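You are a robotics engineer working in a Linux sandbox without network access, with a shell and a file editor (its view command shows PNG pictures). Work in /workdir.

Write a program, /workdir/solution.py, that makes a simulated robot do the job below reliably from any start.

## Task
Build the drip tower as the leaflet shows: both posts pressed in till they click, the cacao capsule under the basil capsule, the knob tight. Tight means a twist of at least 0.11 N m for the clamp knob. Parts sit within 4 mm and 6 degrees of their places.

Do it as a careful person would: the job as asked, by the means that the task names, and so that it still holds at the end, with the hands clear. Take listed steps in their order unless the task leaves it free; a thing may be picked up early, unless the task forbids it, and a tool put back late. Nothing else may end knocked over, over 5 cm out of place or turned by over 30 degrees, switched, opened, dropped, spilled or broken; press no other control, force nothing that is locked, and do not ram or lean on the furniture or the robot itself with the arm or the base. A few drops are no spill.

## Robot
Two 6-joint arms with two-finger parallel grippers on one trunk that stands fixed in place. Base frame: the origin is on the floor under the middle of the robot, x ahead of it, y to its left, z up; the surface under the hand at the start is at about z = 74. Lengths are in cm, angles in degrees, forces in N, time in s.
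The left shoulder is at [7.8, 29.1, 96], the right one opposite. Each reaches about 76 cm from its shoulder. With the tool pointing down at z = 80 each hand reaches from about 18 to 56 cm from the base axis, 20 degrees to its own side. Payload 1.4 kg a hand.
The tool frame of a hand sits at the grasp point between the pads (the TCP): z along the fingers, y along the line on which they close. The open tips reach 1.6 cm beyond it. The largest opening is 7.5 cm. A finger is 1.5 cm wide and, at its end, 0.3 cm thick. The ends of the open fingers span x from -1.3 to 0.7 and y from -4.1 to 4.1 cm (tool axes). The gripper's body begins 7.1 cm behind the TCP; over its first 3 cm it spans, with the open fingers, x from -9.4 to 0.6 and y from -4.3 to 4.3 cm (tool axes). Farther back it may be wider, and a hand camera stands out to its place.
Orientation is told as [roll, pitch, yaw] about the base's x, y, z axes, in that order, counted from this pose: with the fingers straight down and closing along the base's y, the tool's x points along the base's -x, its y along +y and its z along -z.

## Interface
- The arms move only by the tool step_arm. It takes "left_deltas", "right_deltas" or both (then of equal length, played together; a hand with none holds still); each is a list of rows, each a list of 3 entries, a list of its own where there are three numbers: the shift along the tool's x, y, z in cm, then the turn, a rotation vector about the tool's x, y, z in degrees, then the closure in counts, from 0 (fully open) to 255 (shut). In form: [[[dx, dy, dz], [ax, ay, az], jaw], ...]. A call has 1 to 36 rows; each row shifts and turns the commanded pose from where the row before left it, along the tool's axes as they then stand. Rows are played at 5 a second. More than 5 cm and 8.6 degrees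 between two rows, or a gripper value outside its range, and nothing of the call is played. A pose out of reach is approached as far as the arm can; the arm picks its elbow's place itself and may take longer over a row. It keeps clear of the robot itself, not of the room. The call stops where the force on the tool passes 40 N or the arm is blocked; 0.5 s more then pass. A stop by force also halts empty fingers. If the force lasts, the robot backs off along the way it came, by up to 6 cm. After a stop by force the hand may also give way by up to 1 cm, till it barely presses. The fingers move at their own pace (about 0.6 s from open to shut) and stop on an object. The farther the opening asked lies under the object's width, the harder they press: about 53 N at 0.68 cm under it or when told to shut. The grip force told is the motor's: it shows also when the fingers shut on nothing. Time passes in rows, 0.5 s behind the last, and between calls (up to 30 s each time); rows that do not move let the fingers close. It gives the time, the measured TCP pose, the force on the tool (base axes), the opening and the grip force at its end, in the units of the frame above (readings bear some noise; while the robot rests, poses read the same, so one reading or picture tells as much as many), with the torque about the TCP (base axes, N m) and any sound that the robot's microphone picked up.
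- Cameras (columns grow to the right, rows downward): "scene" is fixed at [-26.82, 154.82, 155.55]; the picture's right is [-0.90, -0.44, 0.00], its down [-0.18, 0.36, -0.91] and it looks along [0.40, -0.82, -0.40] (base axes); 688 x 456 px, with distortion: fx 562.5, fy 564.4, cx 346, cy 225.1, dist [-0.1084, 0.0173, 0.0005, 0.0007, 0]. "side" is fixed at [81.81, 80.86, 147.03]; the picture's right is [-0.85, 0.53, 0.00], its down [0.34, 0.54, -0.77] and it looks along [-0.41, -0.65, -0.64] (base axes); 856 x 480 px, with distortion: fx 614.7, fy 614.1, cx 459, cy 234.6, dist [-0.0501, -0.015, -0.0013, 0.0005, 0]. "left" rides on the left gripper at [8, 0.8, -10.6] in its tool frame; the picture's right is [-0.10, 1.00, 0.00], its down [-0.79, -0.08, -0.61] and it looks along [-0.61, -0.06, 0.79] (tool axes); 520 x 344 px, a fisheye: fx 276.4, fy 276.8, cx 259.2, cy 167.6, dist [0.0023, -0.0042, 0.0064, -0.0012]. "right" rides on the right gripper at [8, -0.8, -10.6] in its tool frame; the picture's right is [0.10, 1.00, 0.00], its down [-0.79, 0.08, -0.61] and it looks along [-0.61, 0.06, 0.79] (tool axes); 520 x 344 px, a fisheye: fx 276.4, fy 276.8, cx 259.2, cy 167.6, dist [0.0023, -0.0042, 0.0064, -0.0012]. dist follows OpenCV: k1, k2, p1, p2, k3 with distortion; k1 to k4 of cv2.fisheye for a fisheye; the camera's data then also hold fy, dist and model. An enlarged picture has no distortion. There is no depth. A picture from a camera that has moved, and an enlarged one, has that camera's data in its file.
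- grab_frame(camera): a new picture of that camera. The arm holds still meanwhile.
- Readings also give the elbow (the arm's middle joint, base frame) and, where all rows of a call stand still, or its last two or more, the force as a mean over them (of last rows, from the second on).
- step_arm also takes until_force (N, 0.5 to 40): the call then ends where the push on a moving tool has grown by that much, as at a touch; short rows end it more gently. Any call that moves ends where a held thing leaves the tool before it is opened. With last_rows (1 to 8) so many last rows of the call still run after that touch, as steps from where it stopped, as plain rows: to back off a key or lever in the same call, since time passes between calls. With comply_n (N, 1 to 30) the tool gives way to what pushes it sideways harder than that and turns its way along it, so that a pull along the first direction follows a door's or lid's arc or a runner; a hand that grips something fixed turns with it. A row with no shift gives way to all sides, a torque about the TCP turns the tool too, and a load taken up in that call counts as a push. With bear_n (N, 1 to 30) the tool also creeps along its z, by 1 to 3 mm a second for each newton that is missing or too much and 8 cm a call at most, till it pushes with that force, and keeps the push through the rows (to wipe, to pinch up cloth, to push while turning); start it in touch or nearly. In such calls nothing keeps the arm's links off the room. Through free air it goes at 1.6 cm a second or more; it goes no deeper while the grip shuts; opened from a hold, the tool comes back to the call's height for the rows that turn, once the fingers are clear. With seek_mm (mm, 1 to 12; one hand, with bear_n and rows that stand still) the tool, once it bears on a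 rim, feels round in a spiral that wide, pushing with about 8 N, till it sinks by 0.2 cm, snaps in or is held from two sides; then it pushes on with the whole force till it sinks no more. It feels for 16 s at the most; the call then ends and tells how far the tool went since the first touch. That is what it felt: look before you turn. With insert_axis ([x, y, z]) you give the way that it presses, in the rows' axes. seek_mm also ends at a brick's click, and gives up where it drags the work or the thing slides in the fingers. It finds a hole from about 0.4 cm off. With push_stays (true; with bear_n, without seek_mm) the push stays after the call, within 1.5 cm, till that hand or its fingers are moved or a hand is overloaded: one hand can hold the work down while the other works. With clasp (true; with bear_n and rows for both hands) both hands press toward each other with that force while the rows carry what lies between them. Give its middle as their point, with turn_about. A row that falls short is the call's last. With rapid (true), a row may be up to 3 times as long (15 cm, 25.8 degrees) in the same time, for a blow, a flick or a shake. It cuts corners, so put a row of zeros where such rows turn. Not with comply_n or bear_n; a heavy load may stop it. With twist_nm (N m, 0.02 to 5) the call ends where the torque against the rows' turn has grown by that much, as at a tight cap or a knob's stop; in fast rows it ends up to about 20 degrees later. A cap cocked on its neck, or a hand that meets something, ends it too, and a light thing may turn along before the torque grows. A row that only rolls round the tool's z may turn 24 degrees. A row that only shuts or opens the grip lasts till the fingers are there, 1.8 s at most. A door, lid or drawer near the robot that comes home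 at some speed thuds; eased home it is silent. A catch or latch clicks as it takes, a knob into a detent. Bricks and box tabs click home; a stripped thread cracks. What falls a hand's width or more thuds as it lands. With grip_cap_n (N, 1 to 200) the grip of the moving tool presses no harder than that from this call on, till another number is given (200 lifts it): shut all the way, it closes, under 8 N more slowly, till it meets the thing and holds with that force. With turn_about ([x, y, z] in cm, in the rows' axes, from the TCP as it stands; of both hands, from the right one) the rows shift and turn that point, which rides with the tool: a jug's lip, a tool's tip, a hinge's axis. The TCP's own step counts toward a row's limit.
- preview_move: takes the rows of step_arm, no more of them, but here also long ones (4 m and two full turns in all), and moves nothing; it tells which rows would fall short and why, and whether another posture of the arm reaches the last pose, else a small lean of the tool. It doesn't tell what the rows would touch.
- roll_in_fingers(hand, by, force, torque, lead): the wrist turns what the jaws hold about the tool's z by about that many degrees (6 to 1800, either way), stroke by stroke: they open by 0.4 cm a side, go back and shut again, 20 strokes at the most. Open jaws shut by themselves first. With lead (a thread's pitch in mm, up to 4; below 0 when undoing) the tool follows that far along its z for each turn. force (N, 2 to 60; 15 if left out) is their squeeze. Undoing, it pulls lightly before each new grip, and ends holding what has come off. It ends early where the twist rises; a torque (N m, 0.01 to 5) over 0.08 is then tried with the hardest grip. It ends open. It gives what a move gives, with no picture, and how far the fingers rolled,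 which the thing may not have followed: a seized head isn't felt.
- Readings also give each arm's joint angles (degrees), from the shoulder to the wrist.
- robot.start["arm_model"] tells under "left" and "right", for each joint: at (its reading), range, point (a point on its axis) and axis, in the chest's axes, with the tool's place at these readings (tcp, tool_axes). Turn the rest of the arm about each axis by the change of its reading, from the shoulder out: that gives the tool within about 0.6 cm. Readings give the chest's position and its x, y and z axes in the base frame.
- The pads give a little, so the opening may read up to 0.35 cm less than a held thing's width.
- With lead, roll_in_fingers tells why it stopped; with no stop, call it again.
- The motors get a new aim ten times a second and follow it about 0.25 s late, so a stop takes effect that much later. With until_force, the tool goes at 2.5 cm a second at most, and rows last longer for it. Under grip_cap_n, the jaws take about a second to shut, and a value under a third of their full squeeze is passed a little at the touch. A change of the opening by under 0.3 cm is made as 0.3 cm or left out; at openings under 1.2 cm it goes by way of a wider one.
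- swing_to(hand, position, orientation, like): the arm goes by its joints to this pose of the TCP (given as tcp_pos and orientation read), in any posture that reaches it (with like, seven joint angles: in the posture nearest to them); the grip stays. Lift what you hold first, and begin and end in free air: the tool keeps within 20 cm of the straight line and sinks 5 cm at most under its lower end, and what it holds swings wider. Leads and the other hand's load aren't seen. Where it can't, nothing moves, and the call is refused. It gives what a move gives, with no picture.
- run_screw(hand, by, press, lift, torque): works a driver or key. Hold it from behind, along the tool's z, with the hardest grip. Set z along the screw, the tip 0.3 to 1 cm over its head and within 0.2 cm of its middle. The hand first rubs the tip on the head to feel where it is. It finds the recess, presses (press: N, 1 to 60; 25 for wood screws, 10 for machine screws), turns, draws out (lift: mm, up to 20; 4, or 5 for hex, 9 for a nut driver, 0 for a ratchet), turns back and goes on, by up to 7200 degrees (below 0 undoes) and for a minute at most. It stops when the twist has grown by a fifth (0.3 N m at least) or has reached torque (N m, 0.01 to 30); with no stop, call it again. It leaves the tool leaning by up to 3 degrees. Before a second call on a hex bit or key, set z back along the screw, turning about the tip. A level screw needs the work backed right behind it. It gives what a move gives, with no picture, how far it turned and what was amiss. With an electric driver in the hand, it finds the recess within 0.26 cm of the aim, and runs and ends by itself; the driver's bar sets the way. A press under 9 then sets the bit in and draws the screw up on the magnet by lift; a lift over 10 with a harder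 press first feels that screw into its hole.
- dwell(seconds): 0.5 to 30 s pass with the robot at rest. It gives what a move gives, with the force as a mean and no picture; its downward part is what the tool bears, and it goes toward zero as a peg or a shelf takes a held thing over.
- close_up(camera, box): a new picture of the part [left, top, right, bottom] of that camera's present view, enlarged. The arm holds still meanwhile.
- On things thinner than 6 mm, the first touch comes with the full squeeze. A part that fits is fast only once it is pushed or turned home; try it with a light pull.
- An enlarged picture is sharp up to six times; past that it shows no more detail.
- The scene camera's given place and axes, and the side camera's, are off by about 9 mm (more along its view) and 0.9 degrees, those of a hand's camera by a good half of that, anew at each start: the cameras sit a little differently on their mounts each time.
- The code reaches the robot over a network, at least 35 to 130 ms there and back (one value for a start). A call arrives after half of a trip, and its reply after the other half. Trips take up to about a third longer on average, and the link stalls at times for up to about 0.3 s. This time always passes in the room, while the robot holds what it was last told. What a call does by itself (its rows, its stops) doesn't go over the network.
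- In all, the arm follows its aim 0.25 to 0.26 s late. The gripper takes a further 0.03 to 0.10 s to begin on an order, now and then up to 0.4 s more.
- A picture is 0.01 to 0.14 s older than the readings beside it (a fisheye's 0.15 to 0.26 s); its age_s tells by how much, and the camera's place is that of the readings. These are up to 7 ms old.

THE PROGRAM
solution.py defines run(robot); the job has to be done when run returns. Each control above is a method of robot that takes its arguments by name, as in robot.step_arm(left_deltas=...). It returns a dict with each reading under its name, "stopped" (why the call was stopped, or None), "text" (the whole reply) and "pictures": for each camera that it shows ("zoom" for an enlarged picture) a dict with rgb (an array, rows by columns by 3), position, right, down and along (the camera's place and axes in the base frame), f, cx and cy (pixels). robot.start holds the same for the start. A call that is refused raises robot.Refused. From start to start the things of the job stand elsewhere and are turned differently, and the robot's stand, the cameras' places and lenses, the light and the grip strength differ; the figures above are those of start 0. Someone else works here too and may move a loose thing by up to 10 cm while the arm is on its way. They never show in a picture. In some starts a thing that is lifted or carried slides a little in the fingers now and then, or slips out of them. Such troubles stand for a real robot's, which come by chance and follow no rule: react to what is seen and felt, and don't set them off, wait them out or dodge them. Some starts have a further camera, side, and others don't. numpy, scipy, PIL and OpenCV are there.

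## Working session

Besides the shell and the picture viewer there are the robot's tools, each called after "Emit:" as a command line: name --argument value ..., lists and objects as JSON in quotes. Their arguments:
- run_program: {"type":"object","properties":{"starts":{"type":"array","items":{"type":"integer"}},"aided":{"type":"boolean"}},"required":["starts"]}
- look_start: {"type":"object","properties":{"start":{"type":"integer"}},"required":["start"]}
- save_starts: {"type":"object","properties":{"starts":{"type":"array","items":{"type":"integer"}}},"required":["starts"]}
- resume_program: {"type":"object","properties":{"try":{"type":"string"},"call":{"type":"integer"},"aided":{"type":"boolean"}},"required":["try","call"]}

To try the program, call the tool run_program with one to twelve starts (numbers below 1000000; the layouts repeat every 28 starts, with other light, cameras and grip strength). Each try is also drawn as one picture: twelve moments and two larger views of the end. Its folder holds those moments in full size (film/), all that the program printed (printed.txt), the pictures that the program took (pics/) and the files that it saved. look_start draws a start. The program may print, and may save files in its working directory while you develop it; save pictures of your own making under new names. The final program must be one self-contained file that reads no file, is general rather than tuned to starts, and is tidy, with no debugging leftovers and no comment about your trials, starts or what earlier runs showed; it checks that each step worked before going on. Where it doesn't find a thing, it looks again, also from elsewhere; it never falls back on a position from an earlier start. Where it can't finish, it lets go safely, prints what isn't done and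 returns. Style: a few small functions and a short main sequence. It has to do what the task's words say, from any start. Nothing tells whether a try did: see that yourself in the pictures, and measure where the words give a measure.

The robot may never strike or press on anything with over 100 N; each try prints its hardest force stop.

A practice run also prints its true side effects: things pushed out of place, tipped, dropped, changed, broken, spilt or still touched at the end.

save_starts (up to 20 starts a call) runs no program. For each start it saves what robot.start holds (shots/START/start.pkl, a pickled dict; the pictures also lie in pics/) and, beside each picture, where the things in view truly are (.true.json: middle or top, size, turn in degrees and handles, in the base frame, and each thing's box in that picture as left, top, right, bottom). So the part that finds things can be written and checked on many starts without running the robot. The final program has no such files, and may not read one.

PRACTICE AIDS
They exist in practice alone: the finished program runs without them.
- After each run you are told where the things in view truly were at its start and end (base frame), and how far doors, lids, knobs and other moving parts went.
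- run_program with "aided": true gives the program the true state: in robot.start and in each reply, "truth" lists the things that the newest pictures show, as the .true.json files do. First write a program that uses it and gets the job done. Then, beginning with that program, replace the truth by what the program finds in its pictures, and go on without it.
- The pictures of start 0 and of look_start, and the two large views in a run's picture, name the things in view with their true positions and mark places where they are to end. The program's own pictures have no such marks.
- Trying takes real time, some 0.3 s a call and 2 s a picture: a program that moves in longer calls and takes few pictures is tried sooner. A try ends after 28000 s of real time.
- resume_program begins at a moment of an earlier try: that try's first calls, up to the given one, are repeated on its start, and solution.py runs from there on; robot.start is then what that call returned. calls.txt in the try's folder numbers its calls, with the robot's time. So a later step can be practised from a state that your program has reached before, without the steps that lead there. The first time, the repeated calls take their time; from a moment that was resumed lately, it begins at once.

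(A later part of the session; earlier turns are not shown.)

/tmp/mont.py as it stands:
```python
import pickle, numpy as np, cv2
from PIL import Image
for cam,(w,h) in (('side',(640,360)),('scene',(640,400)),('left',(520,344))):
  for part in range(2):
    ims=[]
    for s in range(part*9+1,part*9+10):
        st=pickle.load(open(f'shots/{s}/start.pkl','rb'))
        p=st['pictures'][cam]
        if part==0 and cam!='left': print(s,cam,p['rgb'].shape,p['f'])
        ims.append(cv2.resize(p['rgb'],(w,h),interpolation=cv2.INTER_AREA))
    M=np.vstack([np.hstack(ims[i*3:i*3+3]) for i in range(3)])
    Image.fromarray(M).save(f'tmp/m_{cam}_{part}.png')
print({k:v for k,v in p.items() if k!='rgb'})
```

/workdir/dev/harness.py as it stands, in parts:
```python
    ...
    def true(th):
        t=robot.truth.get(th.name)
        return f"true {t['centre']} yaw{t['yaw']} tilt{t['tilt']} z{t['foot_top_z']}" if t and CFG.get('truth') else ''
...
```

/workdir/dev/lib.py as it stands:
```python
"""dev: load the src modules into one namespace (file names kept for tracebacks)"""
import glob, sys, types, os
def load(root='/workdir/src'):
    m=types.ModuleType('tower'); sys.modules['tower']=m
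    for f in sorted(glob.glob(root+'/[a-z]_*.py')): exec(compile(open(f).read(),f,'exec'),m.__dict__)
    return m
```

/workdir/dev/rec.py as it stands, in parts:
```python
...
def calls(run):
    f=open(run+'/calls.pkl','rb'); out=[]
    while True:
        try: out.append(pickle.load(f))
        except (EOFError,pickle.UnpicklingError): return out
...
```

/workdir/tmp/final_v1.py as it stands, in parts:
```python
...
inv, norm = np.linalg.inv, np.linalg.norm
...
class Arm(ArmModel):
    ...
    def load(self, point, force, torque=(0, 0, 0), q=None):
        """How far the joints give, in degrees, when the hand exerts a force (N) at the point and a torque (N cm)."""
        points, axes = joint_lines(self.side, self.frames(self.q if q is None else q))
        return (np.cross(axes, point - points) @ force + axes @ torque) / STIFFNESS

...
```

View /workdir/runs/031_start147/film.png

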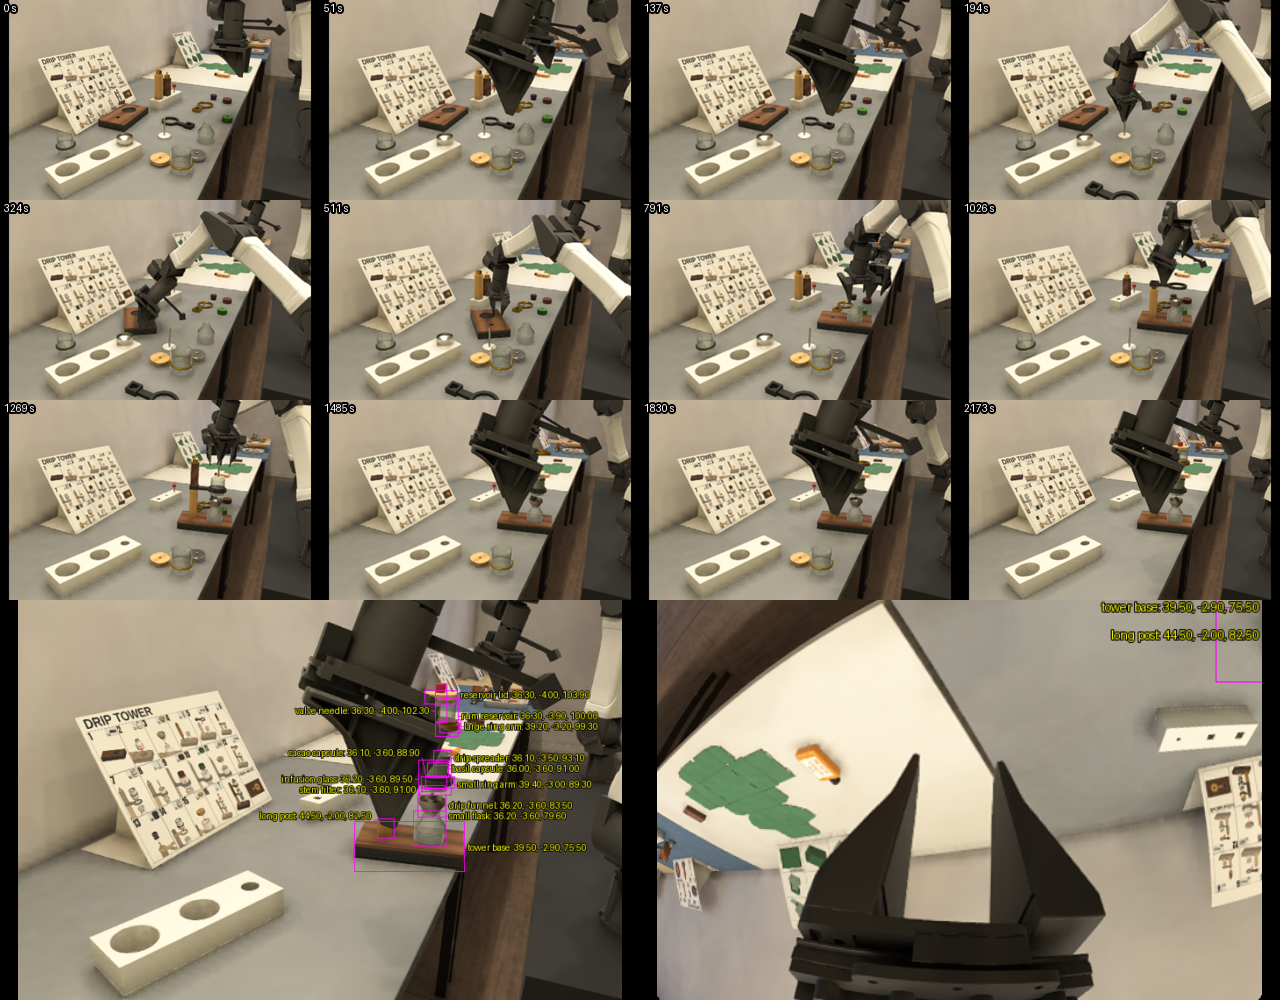

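```bash
cd /workdir/dev
cat > meas.py <<'E'
"""meas.py FILE: rows 'start: x y [yaw]; ...' in the order of the report"""
import sys,numpy as np
N='base flask funnel small large glass filter cacao basil spreader res lid needle long short knob'.split()
SUP=dict(flask='base',funnel='flask',long='base',small='long',short='long',glass='small',filter='glass',cacao='filter',basil='filter',spreader='glass',large='short',knob='short',res='large',lid='res',needle='lid')
X=dict(base=0,small=.19,large=.345,long=-5,short=-5,knob=-5)
for line in open(sys.argv[1]):
    s,rest=line.split(':'); P={n:np.array(list(map(float,p.split()))) for n,p in zip(N,rest.split(';'))}
    u=lambda a:np.array([np.cos(np.radians(a)),np.sin(np.radians(a))]); b=P['base'][2]
    yaw=lambda n:b+((P[n][2]-b+45)%90-45) if len(P[n])>2 else b
    absd={n:10*np.linalg.norm(P[n][:2]-P['base'][:2]-X.get(n,3.5)*u(b)) for n in SUP}
    rel={n:10*np.linalg.norm(P[n][:2]-P[m][:2]-(X.get(n,3.5)-X.get(m,3.5))*u(yaw(m))) for n,m in SUP.items()}
    a,r=max(absd,key=absd.get),max(rel,key=rel.get)
    side={n:10*(P[n][:2]-P['base'][:2])@u(b+90) for n in ('glass','res','needle')}
    print(s,f'worst vs support {rel[r]:.1f} mm ({r}); vs base {absd[a]:.1f} mm ({a}); yaws',{n:round(yaw(n)-b) for n in('long','small','short','large')},{k:round(v,1) for k,v in side.items()})
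E
cat > ../tmp/end031.txt <<'E'
140: 38.2 -2.7 -173;34.8 -3.2;34.9 -3.2;38.0 -2.7 -173;37.8 -2.8 -173;34.8 -3.2;34.7 -3.2;34.7 -3.2;34.6 -3.2;34.8 -3.2;34.8 -3.2;34.8 -3.3;34.8 -3.3;43.1 -2.1 -83;43.1 -2.1 -83;43.1 -2.1
141: 39.3 -3.8 -173;36.0 -4.3;36.1 -4.3;39.1 -3.8 -173;39.0 -3.8 -174;35.9 -4.3;35.9 -4.3;35.9 -4.4;35.9 -4.2;35.9 -4.3;35.8 -4.1;35.8 -4.1;35.8 -4.1;44.3 -3.2 -83;44.3 -3.2 -83;44.3 -3.2
142: 38.4 -2.2 -170;35.1 -2.7;35.1 -2.7;38.1 -2.1 -171;38.0 -2.1 -171;34.9 -2.6;34.8 -2.6;34.9 -2.6;34.9 -2.6;34.9 -2.6;34.9 -2.6;34.9 -2.6;34.9 -2.5;43.3 -1.3 -81;43.3 -1.3 -81;43.3 -1.3
143: 39.1 -1.0 -171;35.7 -1.5;35.8 -1.6;38.9 -1.0 -171;38.7 -1.0 -172;35.7 -1.6;35.7 -1.6;35.7 -1.6;35.6 -1.6;35.7 -1.6;35.7 -1.3;35.7 -1.3;35.8 -1.3;44.0 -0.2 -81;44.0 -0.2 -81;44.0 -0.2
144: 41.3 -2.0 -178;37.7 -2.3;37.8 -2.3;41.1 -2.0 -178;40.9 -2.1 -177;37.8 -2.2;37.8 -2.2;37.8 -2.2;37.8 -2.2;37.8 -2.1;37.9 -2.2;37.8 -2.2;37.9 -2.2;46.3 -1.9 -88;46.2 -1.9 -87;46.2 -1.9
145: 39.1 -4.2 173;35.8 -3.9;35.8 -3.9;38.9 -4.2 174;38.8 -4.2 174;35.7 -4.0;35.6 -4.0;35.6 -4.0;35.7 -4.0;35.7 -3.9;35.7 -3.8;35.7 -3.7;35.8 -3.7;44.1 -4.8 -96;44.1 -4.8 -96;44.1 -4.8
146: 40.0 -0.7 -178;36.7 -0.8;36.7 -0.8;39.8 -0.8 -177;39.7 -0.8 -177;36.6 -1.0;36.6 -1.0;36.5 -1.0;36.5 -0.9;36.6 -1.0;36.6 -0.9;36.6 -0.9;36.6 -1.0;45.0 -0.5 -87;45.0 -0.5 -87;45.0 -0.5
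147: 39.5 -2.9 -170;36.2 -3.6;36.2 -3.6;39.4 -3.0 -169;39.2 -3.2 -168;36.2 -3.6;36.1 -3.6;36.1 -3.6;36.0 -3.6;36.1 -3.5;36.3 -3.9;36.3 -4.0;36.3 -4.0;44.5 -2.0 -79;44.5 -2.0 -77;44.4 -2.0
148: 40.5 -4.2 -177;37.1 -4.4;37.2 -4.4;40.3 -4.3 -177;40.2 -4.4 -176;37.0 -4.4;36.9 -4.4;37.0 -4.4;36.9 -4.3;37.0 -4.4;36.9 -4.6;36.9 -4.6;36.8 -4.7;45.5 -4.0 -87;45.5 -4.0 -85;45.5 -4.0
149: 37.8 -0.9 179;34.3 -0.8;34.4 -0.8;37.6 -0.9 179;37.5 -0.9 179;34.4 -0.8;34.4 -0.8;34.4 -0.9;34.5 -0.8;34.4 -0.9;34.3 -0.7;34.3 -0.7;34.4 -0.6;42.8 -1.0 179;42.8 -1.0 -91;42.8 -1.0
E
python meas.py ../tmp/end031.txt; cat harness.py; cat lg; ls ../runs/030_start5 | head -30; python - <<'E'
import json,glob
d=json.load(open(glob.glob('/workdir/shots/0/pics/*scene.true.json')[0]))
print(str(d)[:900])
E
```

```text
140 worst vs support 1.3 mm (res); vs base 1.9 mm (funnel); yaws {'long': 0, 'small': 0, 'short': 0, 'large': 0} {'glass': np.float64(0.8), 'res': np.float64(0.8), 'needle': np.float64(1.8)}
141 worst vs support 1.9 mm (flask); vs base 2.8 mm (funnel); yaws {'long': 0, 'small': 0, 'short': 0, 'large': -1} {'glass': np.float64(0.8), 'res': np.float64(-1.3), 'needle': np.float64(-1.3)}
142 worst vs support 1.8 mm (flask); vs base 3.1 mm (needle); yaws {'long': -1, 'small': -1, 'short': -1, 'large': -1} {'glass': np.float64(-2.1), 'res': np.float64(-2.1), 'needle': np.float64(-3.1)}
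143 worst vs support 1.9 mm (res); vs base 2.9 mm (needle); yaws {'long': 0, 'small': 0, 'short': 0, 'large': -1} {'glass': np.float64(0.6), 'res': np.float64(-2.4), 'needle': np.float64(-2.2)}
144 worst vs support 2.1 mm (flask); vs base 2.1 mm (flask); yaws {'long': 0, 'small': 0, 'short': 1, 'large': 1} {'glass': np.float64(0.8), 'res': np.float64(0.8), 'needle': np.float64(0.8)}
145 worst vs support 2.2 mm (flask); vs base 2.4 mm (glass); yaws {'long': 1, 'small': 1, 'short': 1, 'large': 1} {'glass': np.float64(2.2), 'res': np.float64(0.2), 'needle': np.float64(-0.9)}
146 worst vs support 2.0 mm (flask); vs base 2.0 mm (glass); yaws {'long': 1, 'small': 1, 'short': 1, 'large': 1} {'glass': np.float64(1.8), 'res': np.float64(0.8), 'needle': np.float64(1.8)}
147 worst vs support 1.9 mm (res); vs base 5.5 mm (lid); yaws {'long': 1, 'small': 1, 'short': 3, 'large': 2} {'glass': np.float64(1.2), 'res': np.float64(4.3), 'needle': np.float64(5.3)}
148 worst vs support 1.5 mm (res); vs base 3.8 mm (needle); yaws {'long': 0, 'small': 0, 'short': 2, 'large': 1} {'glass': np.float64(0.2), 'res': np.float64(2.1), 'needle': np.float64(3.1)}
149 worst vs support 1.5 mm (res); vs base 2.6 mm (needle); yaws {'long': 0, 'small': 0, 'short': 0, 'large': 0} {'glass': np.float64(-0.4), 'res': np.float64(-1.4), 'needle': np.float64(-2.4)}
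"""dev: runs the src program with a trace and checkpoints"""
import os; os.environ['OMP_NUM_THREADS']=os.environ['OPENBLAS_NUM_THREADS']='1'
import resource,sys,glob,pickle,time,traceback,json,shutil,re,numpy as np
import lib,rec
np.set_printoptions(precision=2,suppress=True,linewidth=220,legacy='1.25')
CFG=json.load(open('/workdir/dev/cfg.json'))
def save(sc,path):
    R=sc.arms[0].robot
    for a in sc.arms: a.robot=None
    pickle.dump(sc,open(path,'wb'))
    for a in sc.arms: a.robot=R
def restore(m,path,robot):
    sc=pickle.load(open(path,'rb'))
    for a in sc.arms: a.robot=robot
    for t in sc.things.values(): t.shape=m.SHAPES[t.name]; t.__dict__.setdefault('origin',None); t.__dict__.setdefault('hunch',(0,None))
    for a in sc.arms: a.__dict__.setdefault('sent',m.links(a.side,a.command)[6])
    for k,v in dict(tried=[],clicked=False,lost=None).items(): sc.__dict__.setdefault(k,v)
    return sc
def instrument(m,robot,S,out,checkpoints=True):
    def say(*a): print(f"{robot.n+S['n0']:4d}",' '*S['depth'],*a,file=out,flush=True); S['t']=robot.last.get('t',S['t'])
    m.say=say
    def short(x):
        if isinstance(x,(m.Thing,m.Arm,m.Step)): return x.name
        if isinstance(x,m.Grasp): return f'{x.arm.name} tilt{180-m.lean(x.T):.0f} cost{x.cost:.1f}'
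        if isinstance(x,float): return f'{x:.2f}'
        return ''
    def trace(owner,name,after=None,before=None,quiet=False):
        if not hasattr(owner,name): return
        f=getattr(owner,name)
        def w(*a,**k):
            if before: before(*a)
            if not quiet: say(name,*filter(None,map(short,a)))
            S['depth']+=1
            try: r=f(*a,**k)
            except m.Trouble as e:
                if not getattr(e,'told',0): say('!!',type(e).__name__,e); e.told=1
                raise
            finally: S['depth']-=1
            try:
                if after: after(r,*a,**(k if name=='slide' else {}))
            except Exception as e: say('trace error',name,repr(e))
            return r
        setattr(owner,name,w)
    def ck(sc,*a):
        if not any(x.held for x in sc.arms) and S['depth']==0:
            if 't' not in robot.last: sc.arms[0].rest(.5)
            if checkpoints: save(sc,f"ck_{robot.n+S['n0']}_{robot.last['t']:.1f}.pkl")
    def true(th):
        t=robot.truth.get(th.name)
        return f"true {t['centre']} yaw{t['yaw']} tilt{t['tilt']} z{t['foot_top_z']}" if t and CFG.get('truth') else ''
    def on_look(r,arm,p,rad,first=(),*x): say(' look',arm.name,*[f'{t.name.split()[-1][:4]}:{f.score:.2f}/{f.count}' for t,f in r.items() if f.count>=10 or t in first])
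    def on_play(r,arm,*a):
        r=robot.last; extra=[l for l in r['text'].split('\n') if not re.match(r'(t:|left|right|chest|stops so far)',l)]
        if extra: say(' TEXT',extra)
    def on_slide(r,arm,T,step=1,load=0):
        r=robot.last
        if np.any(load): say(' push',m.between(arm.pose,T)*[1,1,1,57,57,57],'F',r[arm.name+'_wrist_force'],'w',arm.width,f'z {arm.pose[2,3]:.2f}',(f'foot {arm.held.pose[:3,3]} lean {m.lean(arm.held.pose):.1f}' if arm.held else ''))
    def on_seated(r,sc,st,*a):
        th=sc[st.name]; d=m.inv(m.seat(sc,st))@th.pose; say(' seated',th.name,r,d[:3,3],f'lean {m.lean(d):.1f} yaw {m.heading(d):.1f} z {th.pose[2,3]:.2f}',true(th))
    def on_learn(r,sc,*a): say('missing',[(t.name,round(t.hunch[0],2),t.hunch[0] and t.hunch[1][:3,3].round()) for t in sc.things.values() if not t.known],'leaning',[(t.name,round(m.lean(t.T))) for t in sc.known() if m.lean(t.T)>4])
    trace(m,'advance',before=ck)
    for n in('search','set_aside','put_down','put_back','clear_hands','insert','let_go','line_up','pull_nearer','survey_all','search_round'): trace(m,n)
    for n in('press_home','screw_tight'): trace(m,n,after=on_seated)
    trace(m,'swing',after=lambda r,a,k,s,e,*x:x and say(f' swing {s:.0f}->{r[0]:.0f} {r[1]}',m.between(k.pose@m.turn(2,r[0]),a.pose@m.inv(m.KNOB_HOLD))*[1,1,1,57,57,57],robot.last[a.name+'_moment'],true(k)),quiet=True)
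    trace(m,'search_views',after=on_learn,quiet=True)
    trace(m,'take',after=lambda r,th,g:say(' held',f'w {g.arm.width} f {g.arm.squeeze}',m.between(m.inv(g.T),th.T)*[1,1,1,57,57,57]))
    trace(m,'drag',after=lambda r,b,h,w:say(' base',b.pose[:2,3],f'{m.heading(b.pose):.0f}','wanted',w[-1],true(b)))
    trace(m,'lower',after=lambda r,a,P,*x:say(f' lowered to {r:.2f}',(a.held.pose-P)[:2,3],true(a.held)),quiet=True)
    trace(m.Arm,'wiggle',after=lambda r,a,*x:say(f' wiggle -> z {a.pose[2,3]:.2f}',a.held.pose[:3,3]),quiet=True)
    trace(m.Arm,'drop_to',before=lambda a,T,tip:S.update(d=m.apply(T,tip)-m.apply(a.pose,tip),k=robot.n),after=lambda r,a,T,tip:say(' drop',S['d'],'x',robot.n-S['k'],'->',m.apply(T,tip)-m.apply(a.pose,tip)),quiet=True)
    trace(m,'look',after=on_look,quiet=True); trace(m,'shows_at_seat',after=on_seated,quiet=True); trace(m,'learn_scene',after=on_learn,quiet=True)
    looks=open(S.get('looks','looks.pkl'),'wb')
    def on_watch(r,sc,arm,p,things,tries=0):
        if p is S.get('snap'):
            back=m.inv(arm.camera); pickle.dump(dict(n=robot.n+S['n0'],i=robot.n,arm=arm.name,poses={t.name:back@t.pose for t in sc.known()},held={t.name for t in sc.known() if t.holder},
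                arms=[(a is arm,a.width,back@a.pose,back@a.frames(a.q)[1:4]) for a in sc.arms],fits={t.name:(f.score,f.count) for t,f in r.items()}),looks); looks.flush()
    trace(m.Arm,'snap',after=lambda r,*a:S.update(snap=r.picture),quiet=True); trace(m,'look',after=lambda r,arm,*a:on_watch(r,arm.scene,arm,S['snap'],0),quiet=True)
    trace(m.Arm,'play',after=on_play,quiet=True); trace(m.Arm,'slide',after=on_slide,quiet=True); trace(m.Arm,'push',after=lambda r,a,T,load,*x:on_slide(r,a,T,1,load),quiet=True)
def begin(m,robot,S):
    if not robot.start['t']:
        sc=m.Scene(); [m.Arm(robot,sc,n) for n in('left','right')]; return sc
    dt=lambda f:abs(float(f.split('_')[-1][:-4])-robot.start['t'])
    for f in sorted([f for f in sorted(glob.glob("/workdir/runs/*/ck_*.pkl"),reverse=True) if dt(f)<10],key=lambda f:round(dt(f))):
        sc=restore(m,f,robot); q=[a.q for a in sc.arms]
        for a in sc.arms: a.read(robot.start)
        if np.abs(np.subtract(q,[a.q for a in sc.arms])).max()<1: S['n0']=int(os.path.basename(f).split('_')[1]); return sc
    raise SystemExit('no checkpoint')
def inject(m,names):
    ins,play,armed=m.insert,m.Arm.play,[]
    def insert(arm,step):
        if step.name in names: names.remove(step.name); armed.append(1)
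        ins(arm,step)
    def dropping(arm,path,**k):
        if not armed: return play(arm,path,**k)
        armed.clear(); row_to,count=arm.row_to,[0]
        def row(q):
            count[0]+=1; arm.opening=0 if count[0]<5 else min(arm.width+2.5,7.5); return row_to(q)
        name=arm.held.name; arm.row_to=row; play(arm,path[:7]); del arm.row_to; m.say('DROPPED',name,arm.held.pose[:3,3]); arm.set_opening(0)
        arm.robot.grab_frame(camera='scene'); m.say('lies',arm.robot.truth.get(name) and [arm.robot.truth[name][k] for k in('centre','tilt','yaw')])
        raise m.Stopped('injected drop')
    m.insert,m.Arm.play=insert,dropping
def job(m,sc):
    try:
        if not sc[m.BASE].known: m.explore(sc)
        m.build(sc)
    finally: m.withdraw(sc)
def run(robot):
    shutil.copytree('/workdir/src','src',dirs_exist_ok=True); m=lib.load(os.path.abspath('src')); robot=rec.Recorder(robot); S=dict(depth=0,n0=0,t=0); t0=time.time()
    sc=begin(m,robot,S); instrument(m,robot,S,open('log.txt','w'))
    key=re.search(r'start(\d+)',os.getcwd())
    if key and key[1] in CFG.get('drop',{}): inject(m,[getattr(m,n) for n in CFG['drop'][key[1]]])
    if CFG.get('stop'): m.LEAFLET[:]=m.LEAFLET[:CFG['stop']]
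    try:
        if CFG.get('extra'): exec(open('/workdir/dev/'+CFG['extra']).read(),{**m.__dict__,'sc':sc,'robot':robot,'m':m})
        else: job(m,sc)
        print('finished')
    except Exception as e: m.say(traceback.format_exc()); print('ended:',repr(e))
    print(len(sc.built),'built; calls',robot.n,f'wall {time.time()-t0:.0f} cpu {time.process_time():.0f} MB {resource.getrusage(0).ru_maxrss//1000}'); save(sc,'end.pkl')
#!/bin/bash
# lg RUN [from] [to]: the trace without tracebacks
grep -E '^ *[0-9]+ ' /workdir/runs/$1/log.txt | grep -v "TEXT \['stops" | awk -v a=${2:-0} -v b=${3:-99999} '$1>=a&&$1<=b' | sed -E 's/ +/ /g; s/\[ /[/g; s/ \]/]/g; s/\b0\./\./g' | cut -c1-${W:-190}
calls.pkl
calls.txt
ck_1105_1831.8.pkl
ck_111_134.7.pkl
ck_1156_1903.8.pkl
ck_1196_1963.3.pkl
ck_1238_2024.8.pkl
ck_152_279.5.pkl
ck_204_345.3.pkl
ck_239_392.1.pkl
ck_261_427.2.pkl
ck_277_454.3.pkl
ck_298_489.1.pkl
ck_325_531.2.pkl
ck_371_597.0.pkl
ck_395_653.5.pkl
ck_431_702.1.pkl
ck_470_755.3.pkl
ck_492_806.8.pkl
ck_542_878.8.pkl
ck_564_911.9.pkl
ck_581_933.0.pkl
ck_634_1005.4.pkl
ck_675_1066.4.pkl
ck_713_1121.0.pkl
ck_758_1180.2.pkl
ck_786_1222.3.pkl
ck_829_1275.5.pkl
ck_851_1310.4.pkl
ck_867_1333.3.pkl
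{'time_s': 0.0, 'things': [{'name': 'tower base', 'centre': [51.5, 11.1, 75.5], 'size': [20.0, 11.6, 3.0], 'yaw': -119.0, 'tilt': 0, 'foot_top_z': [74.0, 77.0], 'box': [291, 236, 363, 272]}, {'name': 'small flask', 'centre': [37.4, 57.1, 77.2], 'size': [5.8, 5.8, 6.5], 'yaw': -173.0, 'tilt': 0, 'foot_top_z': [74.0, 80.5], 'box': [277, 317, 302, 350]}, {'name': 'drip funnel', 'centre': [59.8, 27.5, 79.1], 'size': [5.0, 5.0, 3.1], 'yaw': -89.0, 'tilt': 0, 'foot_top_z': [77.6, 80.7], 'box': [269, 250, 285, 264]}, {'name': 'small ring arm', 'centre': [32.3, 1.6, 74.8], 'size': [13.6, 7.0, 1.6], 'yaw': -86.0, 'tilt': 0, 'foot_top_z': [74.0, 75.6], 'box': [383, 246, 408, 267]}, {'name': 'large ring arm', 'centre': [47.0, -6.2, 74.8], 'size': [13.9, 7.6, 1.6], 'yaw': 0.0, 'tilt': 0, 'foot_top_z': [74.0, 75.6], 'box': [343, 231, 383, 245]}, {'name': 'infusion glass', 'centre': [48.3, 31.2, 77.4]
```

```bash
cd /workdir/dev; for r in ../runs/030_start{5,13,18,6,8} ../runs/023_start{47,37,40,28,31,33,34}; do echo "== $r"; grep -E 'base \[.*true|seated (long post|short post|large ring|rum res|clamp)' $r/log.txt | sed -E 's/ +/ /g; s/ tilt.*//' | tail -9 | cut -c1-150; done 2>/dev/null | head -130
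```

```text
== ../runs/030_start5
 151 base [40.56 -4.53] 173 wanted [ 39.52 -4.39 178.61] true [39.5, -3.9, 75.5] yaw172.0
 370 seated long post True [-0. -0.02 0.16] lean 0.3 yaw 89.8 z 75.10 true [44.5, -4.6, 82.6] yaw82.0
 394 seated long post None [ 0.01 0.01 -0.01] lean 0.1 yaw 90.4 z 74.93 true [44.5, -4.6, 82.5] yaw83.0
 469 seated short post True [-0. 0.05 0.16] lean 0.1 yaw 89.7 z 88.33 true [44.5, -4.6, 94.8] yaw-97.0
 491 seated short post None [-0.03 -0.03 0.06] lean 0.5 yaw 90.8 z 88.23 true [44.5, -4.6, 94.7] yaw-97.0
 828 seated large ring arm True [-0.01 0.01 0.06] lean 1.7 yaw 0.0 z 98.61 true [39.2, -3.9, 99.2] yaw173.0
 962 seated clamp knob True [-0. -0.02 0.8 ] lean 0.4 yaw -44.7 z 100.91 true [44.5, -4.6, 102.1] yaw138.0
1104 seated clamp knob None [0.04 0. 0.04] lean 0.4 yaw -44.7 z 100.15 true [44.5, -4.6, 101.4] yaw111.0
1155 seated rum reservoir True [-0.03 -0.04 0.03] lean 0.2 yaw 59.9 z 96.33 true [36.1, -3.4, 100.0] yaw-29.0
== ../runs/030_start13
 156 base [39.38 -2.2 ] 165 wanted [ 39.12 -2.31 180.41] true [39.3, -1.8, 75.5] yaw166.0
 329 seated long post True [-0.03 0.02 0.15] lean 0.3 yaw 90.0 z 75.09 true [44.1, -3.1, 82.6] yaw76.0
 351 seated long post None [-0. 0. -0.03] lean 0.1 yaw 90.0 z 74.91 true [44.1, -3.1, 82.5] yaw76.0
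 446 seated short post True [-0.01 0.01 0.23] lean 0.1 yaw -179.8 z 88.33 true [44.1, -3.1, 94.8] yaw-14.0
 467 seated short post None [-0.02 -0.03 0.12] lean 0.4 yaw -178.9 z 88.21 true [44.1, -3.1, 94.7] yaw-14.0
 763 seated large ring arm True [-0.01 0.02 0.05] lean 1.4 yaw 0.3 z 98.59 true [38.9, -1.8, 99.2] yaw166.0
 860 seated clamp knob True [-0.03 0.01 0.78] lean 0.3 yaw -119.7 z 100.90 true [44.1, -3.1, 102.1] yaw72.0
 996 seated clamp knob None [0.02 0.01 0.03] lean 0.3 yaw -119.8 z 100.14 true [44.1, -3.1, 101.4] yaw53.0
1050 seated rum reservoir True [-0. -0.08 0.07] lean 1.0 yaw 90.6 z 96.36 true [35.9, -1.1, 100.0] yaw36.0
== ../runs/030_start18
 157 base [39.76 -3.02] -174 wanted [ 39.6 -3.35 177.87] true [39.8, -2.5, 75.5] yaw-174.0
 321 seated long post True [-0.01 -0.01 0.15] lean 0.0 yaw 90.2 z 75.09 true [44.8, -2.0, 82.6] yaw-84.0
 343 seated long post None [-0.02 0.01 0.02] lean 0.2 yaw 90.3 z 74.96 true [44.8, -2.0, 82.5] yaw-84.0
 439 seated short post True [-0.01 0.04 0.19] lean 0.4 yaw 90.3 z 88.34 true [44.7, -2.0, 94.8] yaw-84.0
 466 seated short post None [-0.03 0.03 0.06] lean 0.2 yaw 90.7 z 88.22 true [44.8, -2.0, 94.7] yaw-83.0
 768 seated large ring arm True [-0.01 0.01 0.08] lean 1.8 yaw -0.0 z 98.59 true [39.4, -2.7, 99.2] yaw-173.0
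 847 seated clamp knob True [-0.01 0.01 0.81] lean 0.3 yaw -164.5 z 100.89 true [44.7, -2.0, 102.1] yaw-92.0
 983 seated clamp knob None [-0.01 0.01 0. ] lean 2.3 yaw -164.5 z 100.08 true [44.7, -2.0, 101.4] yaw-112.0
1026 seated rum reservoir True [ 0.02 -0.07 0.04] lean 0.2 yaw 104.6 z 96.33 true [36.3, -3.0, 100.0] yaw174.0
== ../runs/030_start6
 180 base [39.69 -0.52] -179 wanted [ 39.36 -1.84 181.6 ] true [39.9, 0.1, 75.5] yaw-179.0
 350 seated long post True [-0.01 0.02 0.15] lean 0.1 yaw 90.0 z 75.09 true [44.9, 0.3, 82.6] yaw-89.0
 376 seated long post None [ 0.02 0.05 -0.03] lean 0.4 yaw 89.7 z 74.91 true [44.9, 0.3, 82.5] yaw-88.0
 473 seated short post True [0.01 0.07 0.22] lean 0.2 yaw 90.6 z 88.37 true [44.9, 0.3, 94.8] yaw-87.0
 497 seated short post None [0.14 0.03 0.08] lean 0.7 yaw 91.5 z 88.22 true [44.9, 0.3, 94.7] yaw-88.0
 810 seated large ring arm True [-0.01 0.01 0.07] lean 1.7 yaw 0.3 z 98.62 true [39.6, 0.0, 99.2] yaw-178.0
 852 seated clamp knob True [-0.03 -0.03 0.77] lean 0.7 yaw 165.6 z 100.91 true [44.9, 0.3, 102.1] yaw161.0
 988 seated clamp knob None [-0.02 -0.02 -0.03] lean 2.2 yaw 165.6 z 100.10 true [44.9, 0.2, 101.4] yaw142.0
== ../runs/030_start8
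 187 base [40.1 -4.41] -178 wanted [ 38.86 -4.58 181.07] true [40.5, -4.2, 75.5] yaw-177.0
 748 seated long post True [0.01 0.02 0.16] lean 0.1 yaw 90.4 z 75.10 true [45.5, -4.0, 82.6] yaw-87.0
 769 seated long post None [ 0.05 0.02 -0.07] lean 0.5 yaw 90.5 z 74.87 true [45.5, -4.0, 82.5] yaw-87.0
 877 seated short post True [-0.05 0. 0.17] lean 0.1 yaw 90.6 z 88.32 true [45.5, -4.0, 94.8] yaw-86.0
 897 seated short post None [-0.04 0.01 0.06] lean 0.1 yaw 90.1 z 88.20 true [45.5, -4.0, 94.7] yaw-86.0
== ../runs/023_start47
 191 base [38.41 -2.93] -165 wanted [ 38.65 -3.68 182.8 ] true [38.8, -3.2, 75.5] yaw-165.0
 315 seated long post True [-0.03 0.02 0.12] lean 0.1 yaw 90.3 z 75.06 true [43.6, -1.9, 82.6] yaw-75.0
 337 seated long post None [-0.07 0.01 -0.04] lean 0.1 yaw 90.7 z 74.90 true [43.6, -1.9, 82.5] yaw-75.0
 424 seated short post True [-0.03 0.03 0.23] lean 0.8 yaw 90.0 z 88.32 true [43.6, -1.9, 94.8] yaw-75.0
 443 seated short post None [-0.08 0.01 0.11] lean 0.8 yaw 90.2 z 88.19 true [43.6, -1.9, 94.7] yaw-75.0
 871 seated large ring arm True [-0.01 0.01 0.06] lean 1.7 yaw -0.1 z 98.59 true [38.5, -3.3, 99.2] yaw-165.0
 908 seated clamp knob True [-0.04 0.01 0.78] lean 2.3 yaw -179.9 z 100.90 true [43.6, -1.9, 102.1] yaw157.0
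1024 seated clamp knob None [0.03 0.02 0.04] lean 0.4 yaw -179.9 z 100.16 true [43.6, -1.9, 101.4] yaw147.0
1066 seated rum reservoir True [-0.02 -0.04 0.02] lean 0.1 yaw 119.6 z 96.38 true [35.4, -4.0, 100.0] yaw-134.0
== ../runs/023_start37
 154 base [37.89 -1. ] 176 wanted [ 37.89 -1.47 175.61] true [38.7, -1.2, 75.5] yaw177.0
 293 seated long post True [-0. 0.02 0.12] lean 0.3 yaw 0.3 z 75.06 true [43.7, -1.5, 82.6] yaw177.0
 315 seated long post None [-0.03 0.01 -0.09] lean 0.2 yaw 0.5 z 74.85 true [43.7, -1.5, 82.5] yaw177.0
 431 seated short post True [-0.04 0.02 0.16] lean 0.5 yaw 90.0 z 88.32 true [43.7, -1.5, 94.8] yaw-93.0
 453 seated short post None [-0.07 0.02 0.06] lean 0.2 yaw 89.8 z 88.19 true [43.7, -1.5, 94.7] yaw-92.0
 759 seated large ring arm True [-0.02 0.03 0.07] lean 2.0 yaw -0.7 z 98.59 true [38.3, -1.3, 99.2] yaw178.0
 802 seated clamp knob True [-0.02 -0.01 0.8 ] lean 0.1 yaw -134.8 z 100.90 true [43.7, -1.5, 102.1] yaw-168.0
 913 seated clamp knob None [0.01 0.02 0.03] lean 0.2 yaw -134.8 z 100.13 true [43.7, -1.5, 101.4] yaw-179.0
 958 seated rum reservoir True [-0.05 -0.01 0.03] lean 0.5 yaw 104.6 z 96.37 true [35.2, -1.0, 100.0] yaw-8.0
== ../runs/023_start40
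 220 base [40.52 -3.36] 171 wanted [ 39.78 -4.38 178.53] true [39.0, -3.3, 75.5] yaw172.0
 358 seated long post True [0.07 0. 0.13] lean 0.1 yaw 90.5 z 75.07 true [43.9, -4.0, 82.6] yaw-98.0
 378 seated long post None [-0. -0.03 -0. ] lean 0.1 yaw 89.7 z 74.94 true [43.9, -4.0, 82.5] yaw-99.0
 475 seated short post True [-0.06 -0.04 0.16] lean 0.9 yaw 90.2 z 88.35 true [43.9, -4.0, 94.8] yaw-100.0
 496 seated short post None [-0.05 -0.06 0.06] lean 0.9 yaw 90.8 z 88.24 true [43.9, -4.0, 94.7] yaw-100.0
 789 seated large ring arm True [-0.01 0.01 0.06] lean 1.6 yaw -0.1 z 98.61 true [38.6, -3.0, 99.2] yaw170.0
 827 seated clamp knob True [-0.01 0.01 0.79] lean 0.7 yaw -149.7 z 100.93 true [43.9, -4.0, 102.1] yaw130.0
 943 seated clamp knob None [0.02 0.01 0.04] lean 0.4 yaw -149.7 z 100.17 true [43.9, -4.0, 101.4] yaw121.0
 992 seated rum reservoir True [ 0.04 -0.1 0.04] lean 0.1 yaw 104.8 z 96.35 true [35.5, -2.3, 100.0] yaw-119.0
== ../runs/023_start28
 217 base [40.08 -2.3 ] -168 wanted [ 38.33 -3.6 179.76] true [39.0, -1.5, 75.5] yaw-168.0
 460 seated long post True [-0. -0. 0.17] lean 0.1 yaw 179.8 z 75.11 true [43.9, -0.5, 82.6] yaw12.0
 483 seated long post None [-0.02 -0.01 -0.03] lean 0.2 yaw -179.9 z 74.91 true [43.9, -0.5, 82.5] yaw12.0
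 614 seated short post True [-0.08 0.04 0.33] lean 1.4 yaw 89.2 z 88.34 true [43.9, -0.5, 94.8] yaw-79.0
 634 seated short post None [-0.07 0.06 0.22] lean 1.0 yaw 88.4 z 88.23 true [43.9, -0.5, 94.7] yaw-79.0
 922 seated large ring arm True [-0.02 0.01 0.06] lean 1.7 yaw 0.1 z 98.59 true [38.7, -1.5, 99.2] yaw-169.0
 967 seated clamp knob True [-0.02 -0. 0.78] lean 0.8 yaw -134.7 z 100.90 true [43.9, -0.5, 102.1] yaw-108.0
1088 seated clamp knob None [0. 0.01 0.02] lean 0.3 yaw -134.7 z 100.14 true [43.9, -0.5, 101.4] yaw-118.0
1127 seated rum reservoir True [0.04 0.02 0.05] lean 0.1 yaw 104.8 z 96.36 true [35.5, -2.1, 100.0] yaw-134.0
== ../runs/023_start31
 176 base [41.2 -3.17] -172 wanted [ 40.66 -4.25 181.31] true [41.5, -4.0, 75.5] yaw-172.0
 310 seated long post True [-0. -0.02 0.16] lean 0.1 yaw 90.1 z 75.10 true [46.5, -3.3, 82.6] yaw-82.0
 329 seated long post None [ 0.06 -0.01 -0.03] lean 0.2 yaw 90.4 z 74.91 true [46.5, -3.3, 82.5] yaw-82.0
 433 seated short post True [-0.06 -0.01 0.19] lean 0.8 yaw 90.7 z 88.35 true [46.5, -3.3, 94.8] yaw-82.0
 454 seated short post None [-0.04 -0.01 0.09] lean 0.4 yaw 90.4 z 88.23 true [46.5, -3.3, 94.7] yaw-82.0
 726 seated large ring arm True [-0.01 -0. 0.03] lean 1.8 yaw -0.0 z 98.55 true [41.2, -4.1, 99.2] yaw-172.0
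 763 seated clamp knob True [-0.02 0.01 0.77] lean 1.7 yaw -150.6 z 100.88 true [46.5, -3.3, 102.1] yaw-145.0
 879 seated clamp knob None [0. 0. 0.03] lean 0.6 yaw -150.6 z 100.13 true [46.5, -3.3, 101.4] yaw-156.0
 926 seated rum reservoir True [ 0.07 -0.03 0.04] lean 0.3 yaw 74.6 z 96.34 true [38.0, -4.5, 100.0] yaw-143.0
== ../runs/023_start33
 271 base [40.49 -3.44] 170 wanted [ 39.64 -3.42 176.53] true [39.4, -2.8, 75.5] yaw170.0
 403 seated long post True [-0. -0.08 0.2 ] lean 0.1 yaw 89.5 z 75.14 true [44.4, -3.7, 82.6] yaw-101.0
 425 seated long post None [ 0.01 -0. -0.07] lean 0.4 yaw 89.7 z 74.87 true [44.3, -3.7, 82.5] yaw-101.0
 552 seated short post True [-0.01 -0.02 0.24] lean 1.3 yaw 90.3 z 88.33 true [44.3, -3.7, 94.8] yaw-100.0
 572 seated short post None [ 0.01 -0.03 0.14] lean 1.3 yaw 90.7 z 88.21 true [44.3, -3.7, 94.7] yaw-100.0
1065 seated large ring arm True [0.03 0.01 0.09] lean 1.9 yaw 0.1 z 98.59 true [39.1, -2.8, 99.2] yaw170.0
1112 seated clamp knob True [-0.03 -0. 0.79] lean 0.7 yaw -119.9 z 100.87 true [44.3, -3.7, 102.1] yaw-71.0
1263 seated clamp knob None [ 0.01 -0. 0.04] lean 0.2 yaw -119.9 z 100.12 true [44.3, -3.7, 101.4] yaw-81.0
1320 seated rum reservoir True [-0.06 -0.07 0.03] lean 0.3 yaw 75.0 z 96.31 true [36.1, -2.0, 100.0] yaw-34.0
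== ../runs/023_start34
 179 base [40.69 -1.07] -179 wanted [ 39.36 -1.84 181.6 ] true [40.9, -0.3, 75.5] yaw-178.0
 327 seated long post True [-0.01 0. 0.16] lean 0.1 yaw 89.9 z 75.10 true [45.9, -0.2, 82.6] yaw-88.0
 348 seated long post None [ 0.08 0. -0.05] lean 0.5 yaw 90.1 z 74.89 true [45.9, -0.2, 82.5] yaw-88.0
 465 seated short post True [-0.06 -0.01 0.16] lean 0.7 yaw 90.8 z 88.35 true [45.9, -0.2, 94.8] yaw-88.0
 486 seated short post None [-0.07 0. 0.05] lean 0.4 yaw 90.5 z 88.23 true [45.9, -0.2, 94.7] yaw-88.0
 754 seated large ring arm True [0. 0. 0.06] lean 1.8 yaw -0.3 z 98.60 true [40.5, -0.3, 99.2] yaw-178.0
 799 seated clamp knob True [-0.01 -0.02 0.79] lean 0.2 yaw 165.3 z 100.92 true [45.9, -0.2, 102.1] yaw160.0
 920 seated clamp knob None [-0.01 0.01 -0.01] lean 2.2 yaw 165.3 z 100.11 true [45.9, -0.2, 101.4] yaw148.0
 968 seated rum reservoir True [ 0.12 -0.05 0.01] lean 0.3 yaw 120.0 z 96.37 true [37.3, -0.3, 100.0] yaw144.0
```

```bash
cd /workdir/dev; for r in ../runs/029_start* ../runs/028_start*; do echo -n "$(basename $r): "; grep -E 'seated (long post|short post|small ring|large ring)' $r/log.txt | sed -E 's/ +/ /g' | awk '{printf "%s-%s", $3, substr($4,1,1); for(i=1;i<=NF;i++) if($i=="yaw") {y=$(i+1); y=(y+405)%90-45; printf " %.1f | ", y; break}}'; echo; done; grep -c 'press_home' ../runs/029_start*/log.txt
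```

```text
029_start119: long-p 0.1 | long-p 0.2 | small-r -0.6 | short-p 0.6 | short-p 0.2 | large-r -0.1 | 
029_start30: long-p -0.2 | long-p -0.6 | small-r 0.0 | short-p -0.7 | short-p -1.3 | large-r 0.1 | 
029_start57: long-p 0.4 | long-p -0.2 | small-r -0.7 | short-p 0.4 | short-p 0.3 | large-r -0.6 | 
029_start62: long-p 0.0 | long-p 0.5 | small-r 0.3 | short-p 0.1 | short-p 0.3 | large-r -0.2 | 
029_start65: long-p -0.1 | long-p 0.1 | small-r -0.3 | short-p 0.6 | short-p 0.7 | large-r 0.0 | 
029_start67: long-p 0.2 | long-p 0.2 | small-r 0.2 | short-p -0.4 | short-p -0.4 | large-r -0.1 | 
029_start68: long-p 0.3 | long-p 0.0 | small-r -0.3 | short-p -0.1 | short-p -0.7 | large-r 0.1 | 
029_start70: long-p -0.3 | long-p -0.1 | small-r 0.3 | short-p 0.2 | short-p 1.2 | large-r 0.1 | 
029_start75: long-p 0.2 | long-p 0.0 | small-r -0.3 | short-p -1.2 | short-p -0.7 | large-r 0.4 | 
028_start39: long-p 0.7 | long-p 1.8 | small-r -0.9 | short-p -0.1 | short-p -0.2 | 
028_start41: long-p 0.2 | long-p 0.3 | small-r 0.9 | short-p 1.4 | short-p 0.0 | large-r 0.1 | 
028_start42: long-p 0.1 | long-p 0.1 | small-r -0.4 | short-p 0.0 | short-p 0.6 | large-r 0.0 | 
028_start48: long-p 0.1 | long-p 0.5 | small-r -0.4 | short-p 0.7 | short-p 0.7 | large-r -0.4 | 
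028_start52: long-p 0.1 | long-p 0.4 | small-r -0.2 | short-p 0.0 | short-p 0.3 | large-r -0.2 | 
028_start56: long-p 0.3 | long-p 0.4 | small-r 0.2 | short-p -0.6 | short-p 0.5 | large-r 0.2 | 
028_start61: long-p 0.0 | long-p -0.3 | small-r 0.1 | short-p -0.8 | short-p -0.8 | large-r 0.3 | 
028_start66: long-p 0.1 | long-p -0.5 | small-r 0.7 | short-p 0.2 | short-p 0.7 | large-r 0.4 | 
028_start91: 
../runs/029_start119/log.txt:2
../runs/029_start30/log.txt:2
../runs/029_start57/log.txt:2
../runs/029_start62/log.txt:2
../runs/029_start65/log.txt:2
../runs/029_start67/log.txt:2
../runs/029_start68/log.txt:2
../runs/029_start70/log.txt:2
../runs/029_start75/log.txt:2
```

View /workdir/runs/031_start145/film.png

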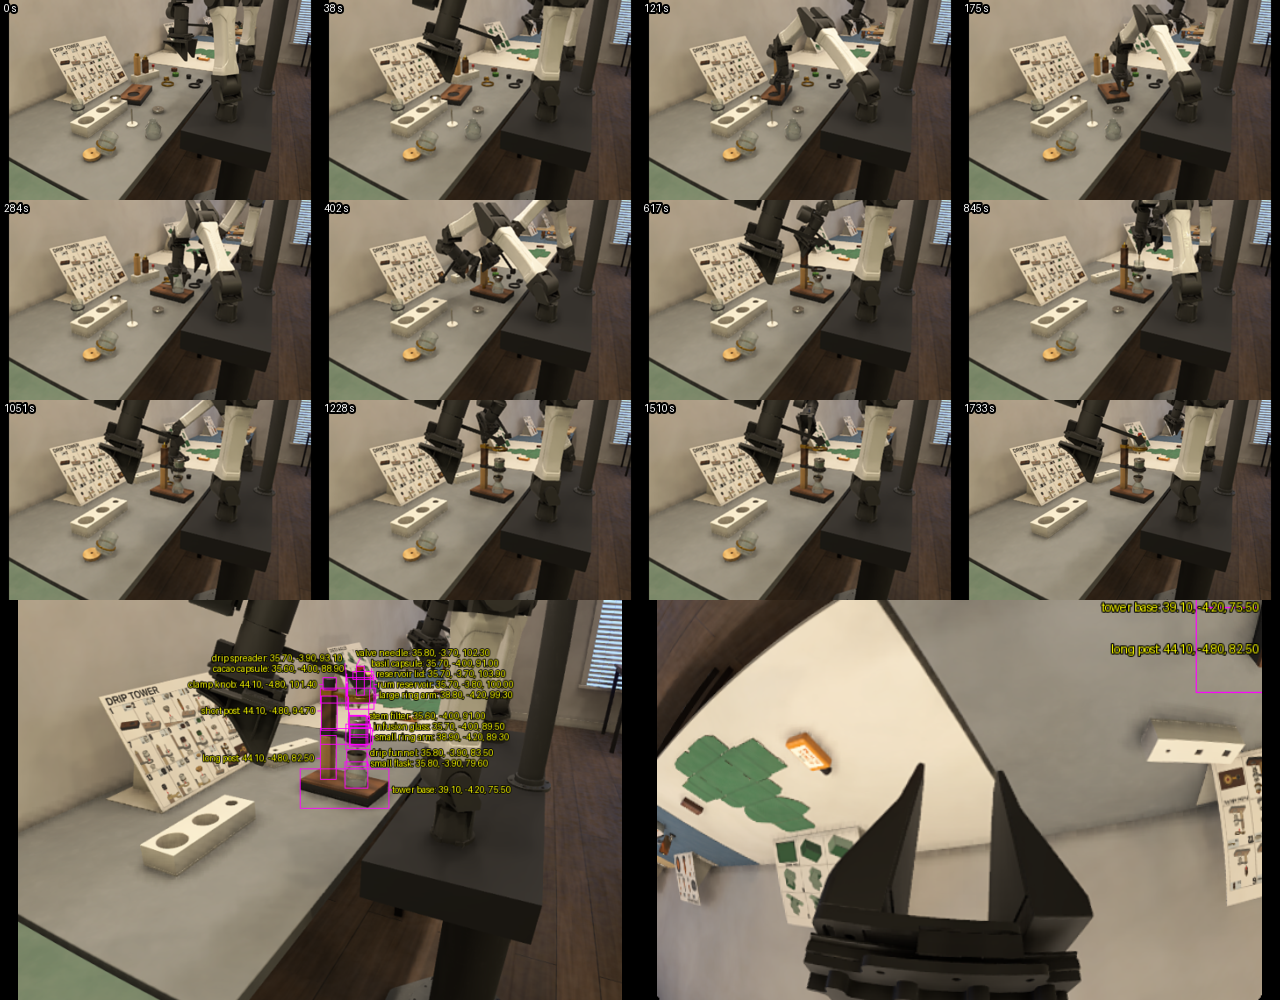

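```bash
cd /workdir; ls runs/031_start145/pics | wc -l; ls runs/031_start145/pics | sed -n '200,204p'; grep -n -v -E ' (step_arm|dwell|grab_frame|close_up)$' runs/031_start14*/calls.txt | head -20; echo; grep -n 'dwell' runs/031_start145/calls.txt | awk '{t=$2; print}' | wc -l; python - <<'E'
import re
for s in (145,149,144):
    L=[l.split() for l in open(f'/workdir/runs/031_start{s}/calls.txt')]
    print(s,[(a[0],a[1]) for p,a in zip(L,L[1:]) if a[3]=='dwell' and p[3]=='dwell' or (a[3]=='dwell' and float(a[1])-float(p[1])>1.45 )][:30])
E
cat dev/mont.py; cat dev/rec.py
```

```text
528
191_zoom.png
201_zoom.json
201_zoom.png
202_zoom.json
202_zoom.png

161
145 [('407', '635.8'), ('408', '637.4'), ('438', '679.6'), ('453', '697.9'), ('468', '713.6'), ('481', '730.0'), ('1070', '1722.6'), ('1071', '1724.2')]
149 [('685', '1025.6'), ('689', '1031.9'), ('718', '1066.5'), ('737', '1089.7'), ('1124', '1827.7'), ('1125', '1829.3')]
144 [('449', '730.9'), ('453', '737.1'), ('658', '1042.5'), ('659', '1044.2'), ('1057', '1774.2'), ('1058', '1775.8')]
import sys, numpy as np, cv2
# usage: mont.py out cols scale files...
out,cols,sc=sys.argv[1],int(sys.argv[2]),float(sys.argv[3]); ims=[cv2.imread(f) for f in sys.argv[4:]]
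h,w=ims[0].shape[:2]; w,h=int(w*sc),int(h*sc); res=[]
for f,i in zip(sys.argv[4:],ims):
    k=min(w/i.shape[1],h/i.shape[0]); j=cv2.resize(i,None,fx=k,fy=k,interpolation=cv2.INTER_AREA if k<1 else cv2.INTER_CUBIC)[:h,:w]; c=np.zeros((h,w,3),np.uint8); c[:j.shape[0],:j.shape[1]]=j
    cv2.putText(c,f.split('/')[-1][:-4][:40],(3,12),0,.42,(0,255,255),1); res.append(c)
while len(res)%cols: res.append(res[0]*0)
cv2.imwrite(out,np.vstack([np.hstack(res[i:i+cols]) for i in range(0,len(res),cols)]))
"""dev: recorder / replayer of robot replies"""
import pickle, cv2, numpy as np, time, os
def pack(r):
    r=dict(r)
    if r.get('pictures'): r['pictures']={k:{**p,'rgb':cv2.imencode('.png',p['rgb'],[cv2.IMWRITE_PNG_COMPRESSION,1])[1]} for k,p in r['pictures'].items()}
    return r
def unpack(r):
    r=dict(r)
    if r.get('pictures'): r['pictures']={k:{**p,'rgb':cv2.imdecode(p['rgb'],1)} for k,p in r['pictures'].items()}
    return r
class Recorder:
    def __init__(s,robot,path='calls.pkl'):
        s.robot,s.start,s.Refused,s.n,s.last=robot,robot.start,robot.Refused,0,robot.start; s.f=open(path,'wb'); pickle.dump(('start',{},pack(robot.start)),s.f); s.truth={}; s.note(robot.start)
    def note(s,r):
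        for t in r.get('truth') or []: s.truth[t['name']]=t
    def __getattr__(s,name):
        if name.startswith('_'): raise AttributeError(name)
        def call(**kw):
            r=getattr(s.robot,name)(**kw); s.n+=1; s.last=r; s.note(r); pickle.dump((name,kw,pack(r)),s.f); s.f.flush(); return r
        return call
def calls(run):
    f=open(run+'/calls.pkl','rb'); out=[]
    while True:
        try: out.append(pickle.load(f))
        except (EOFError,pickle.UnpicklingError): return out
class End(BaseException): pass
class Replay:
    class Refused(Exception): pass
    def __init__(s,run,n=0,stop=10**9):
        s.log=calls(run); s.start=s.last=unpack(s.log[0][2]); s.n=n; s.stop=min(stop,len(s.log)-1); s.truth={}; s.note(s.start)
    note=Recorder.note
    def __getattr__(s,name):
        if name.startswith('_'): raise AttributeError(name)
        def call(**kw):
            if s.n>=s.stop: raise End('end')
            s.n+=1; k,a,r=s.log[s.n]
            if k!=name: raise End(f'diverged at {s.n}: {k} recorded, {name} asked')
            s.last=unpack(r); s.note(r); return s.last
        return call
```

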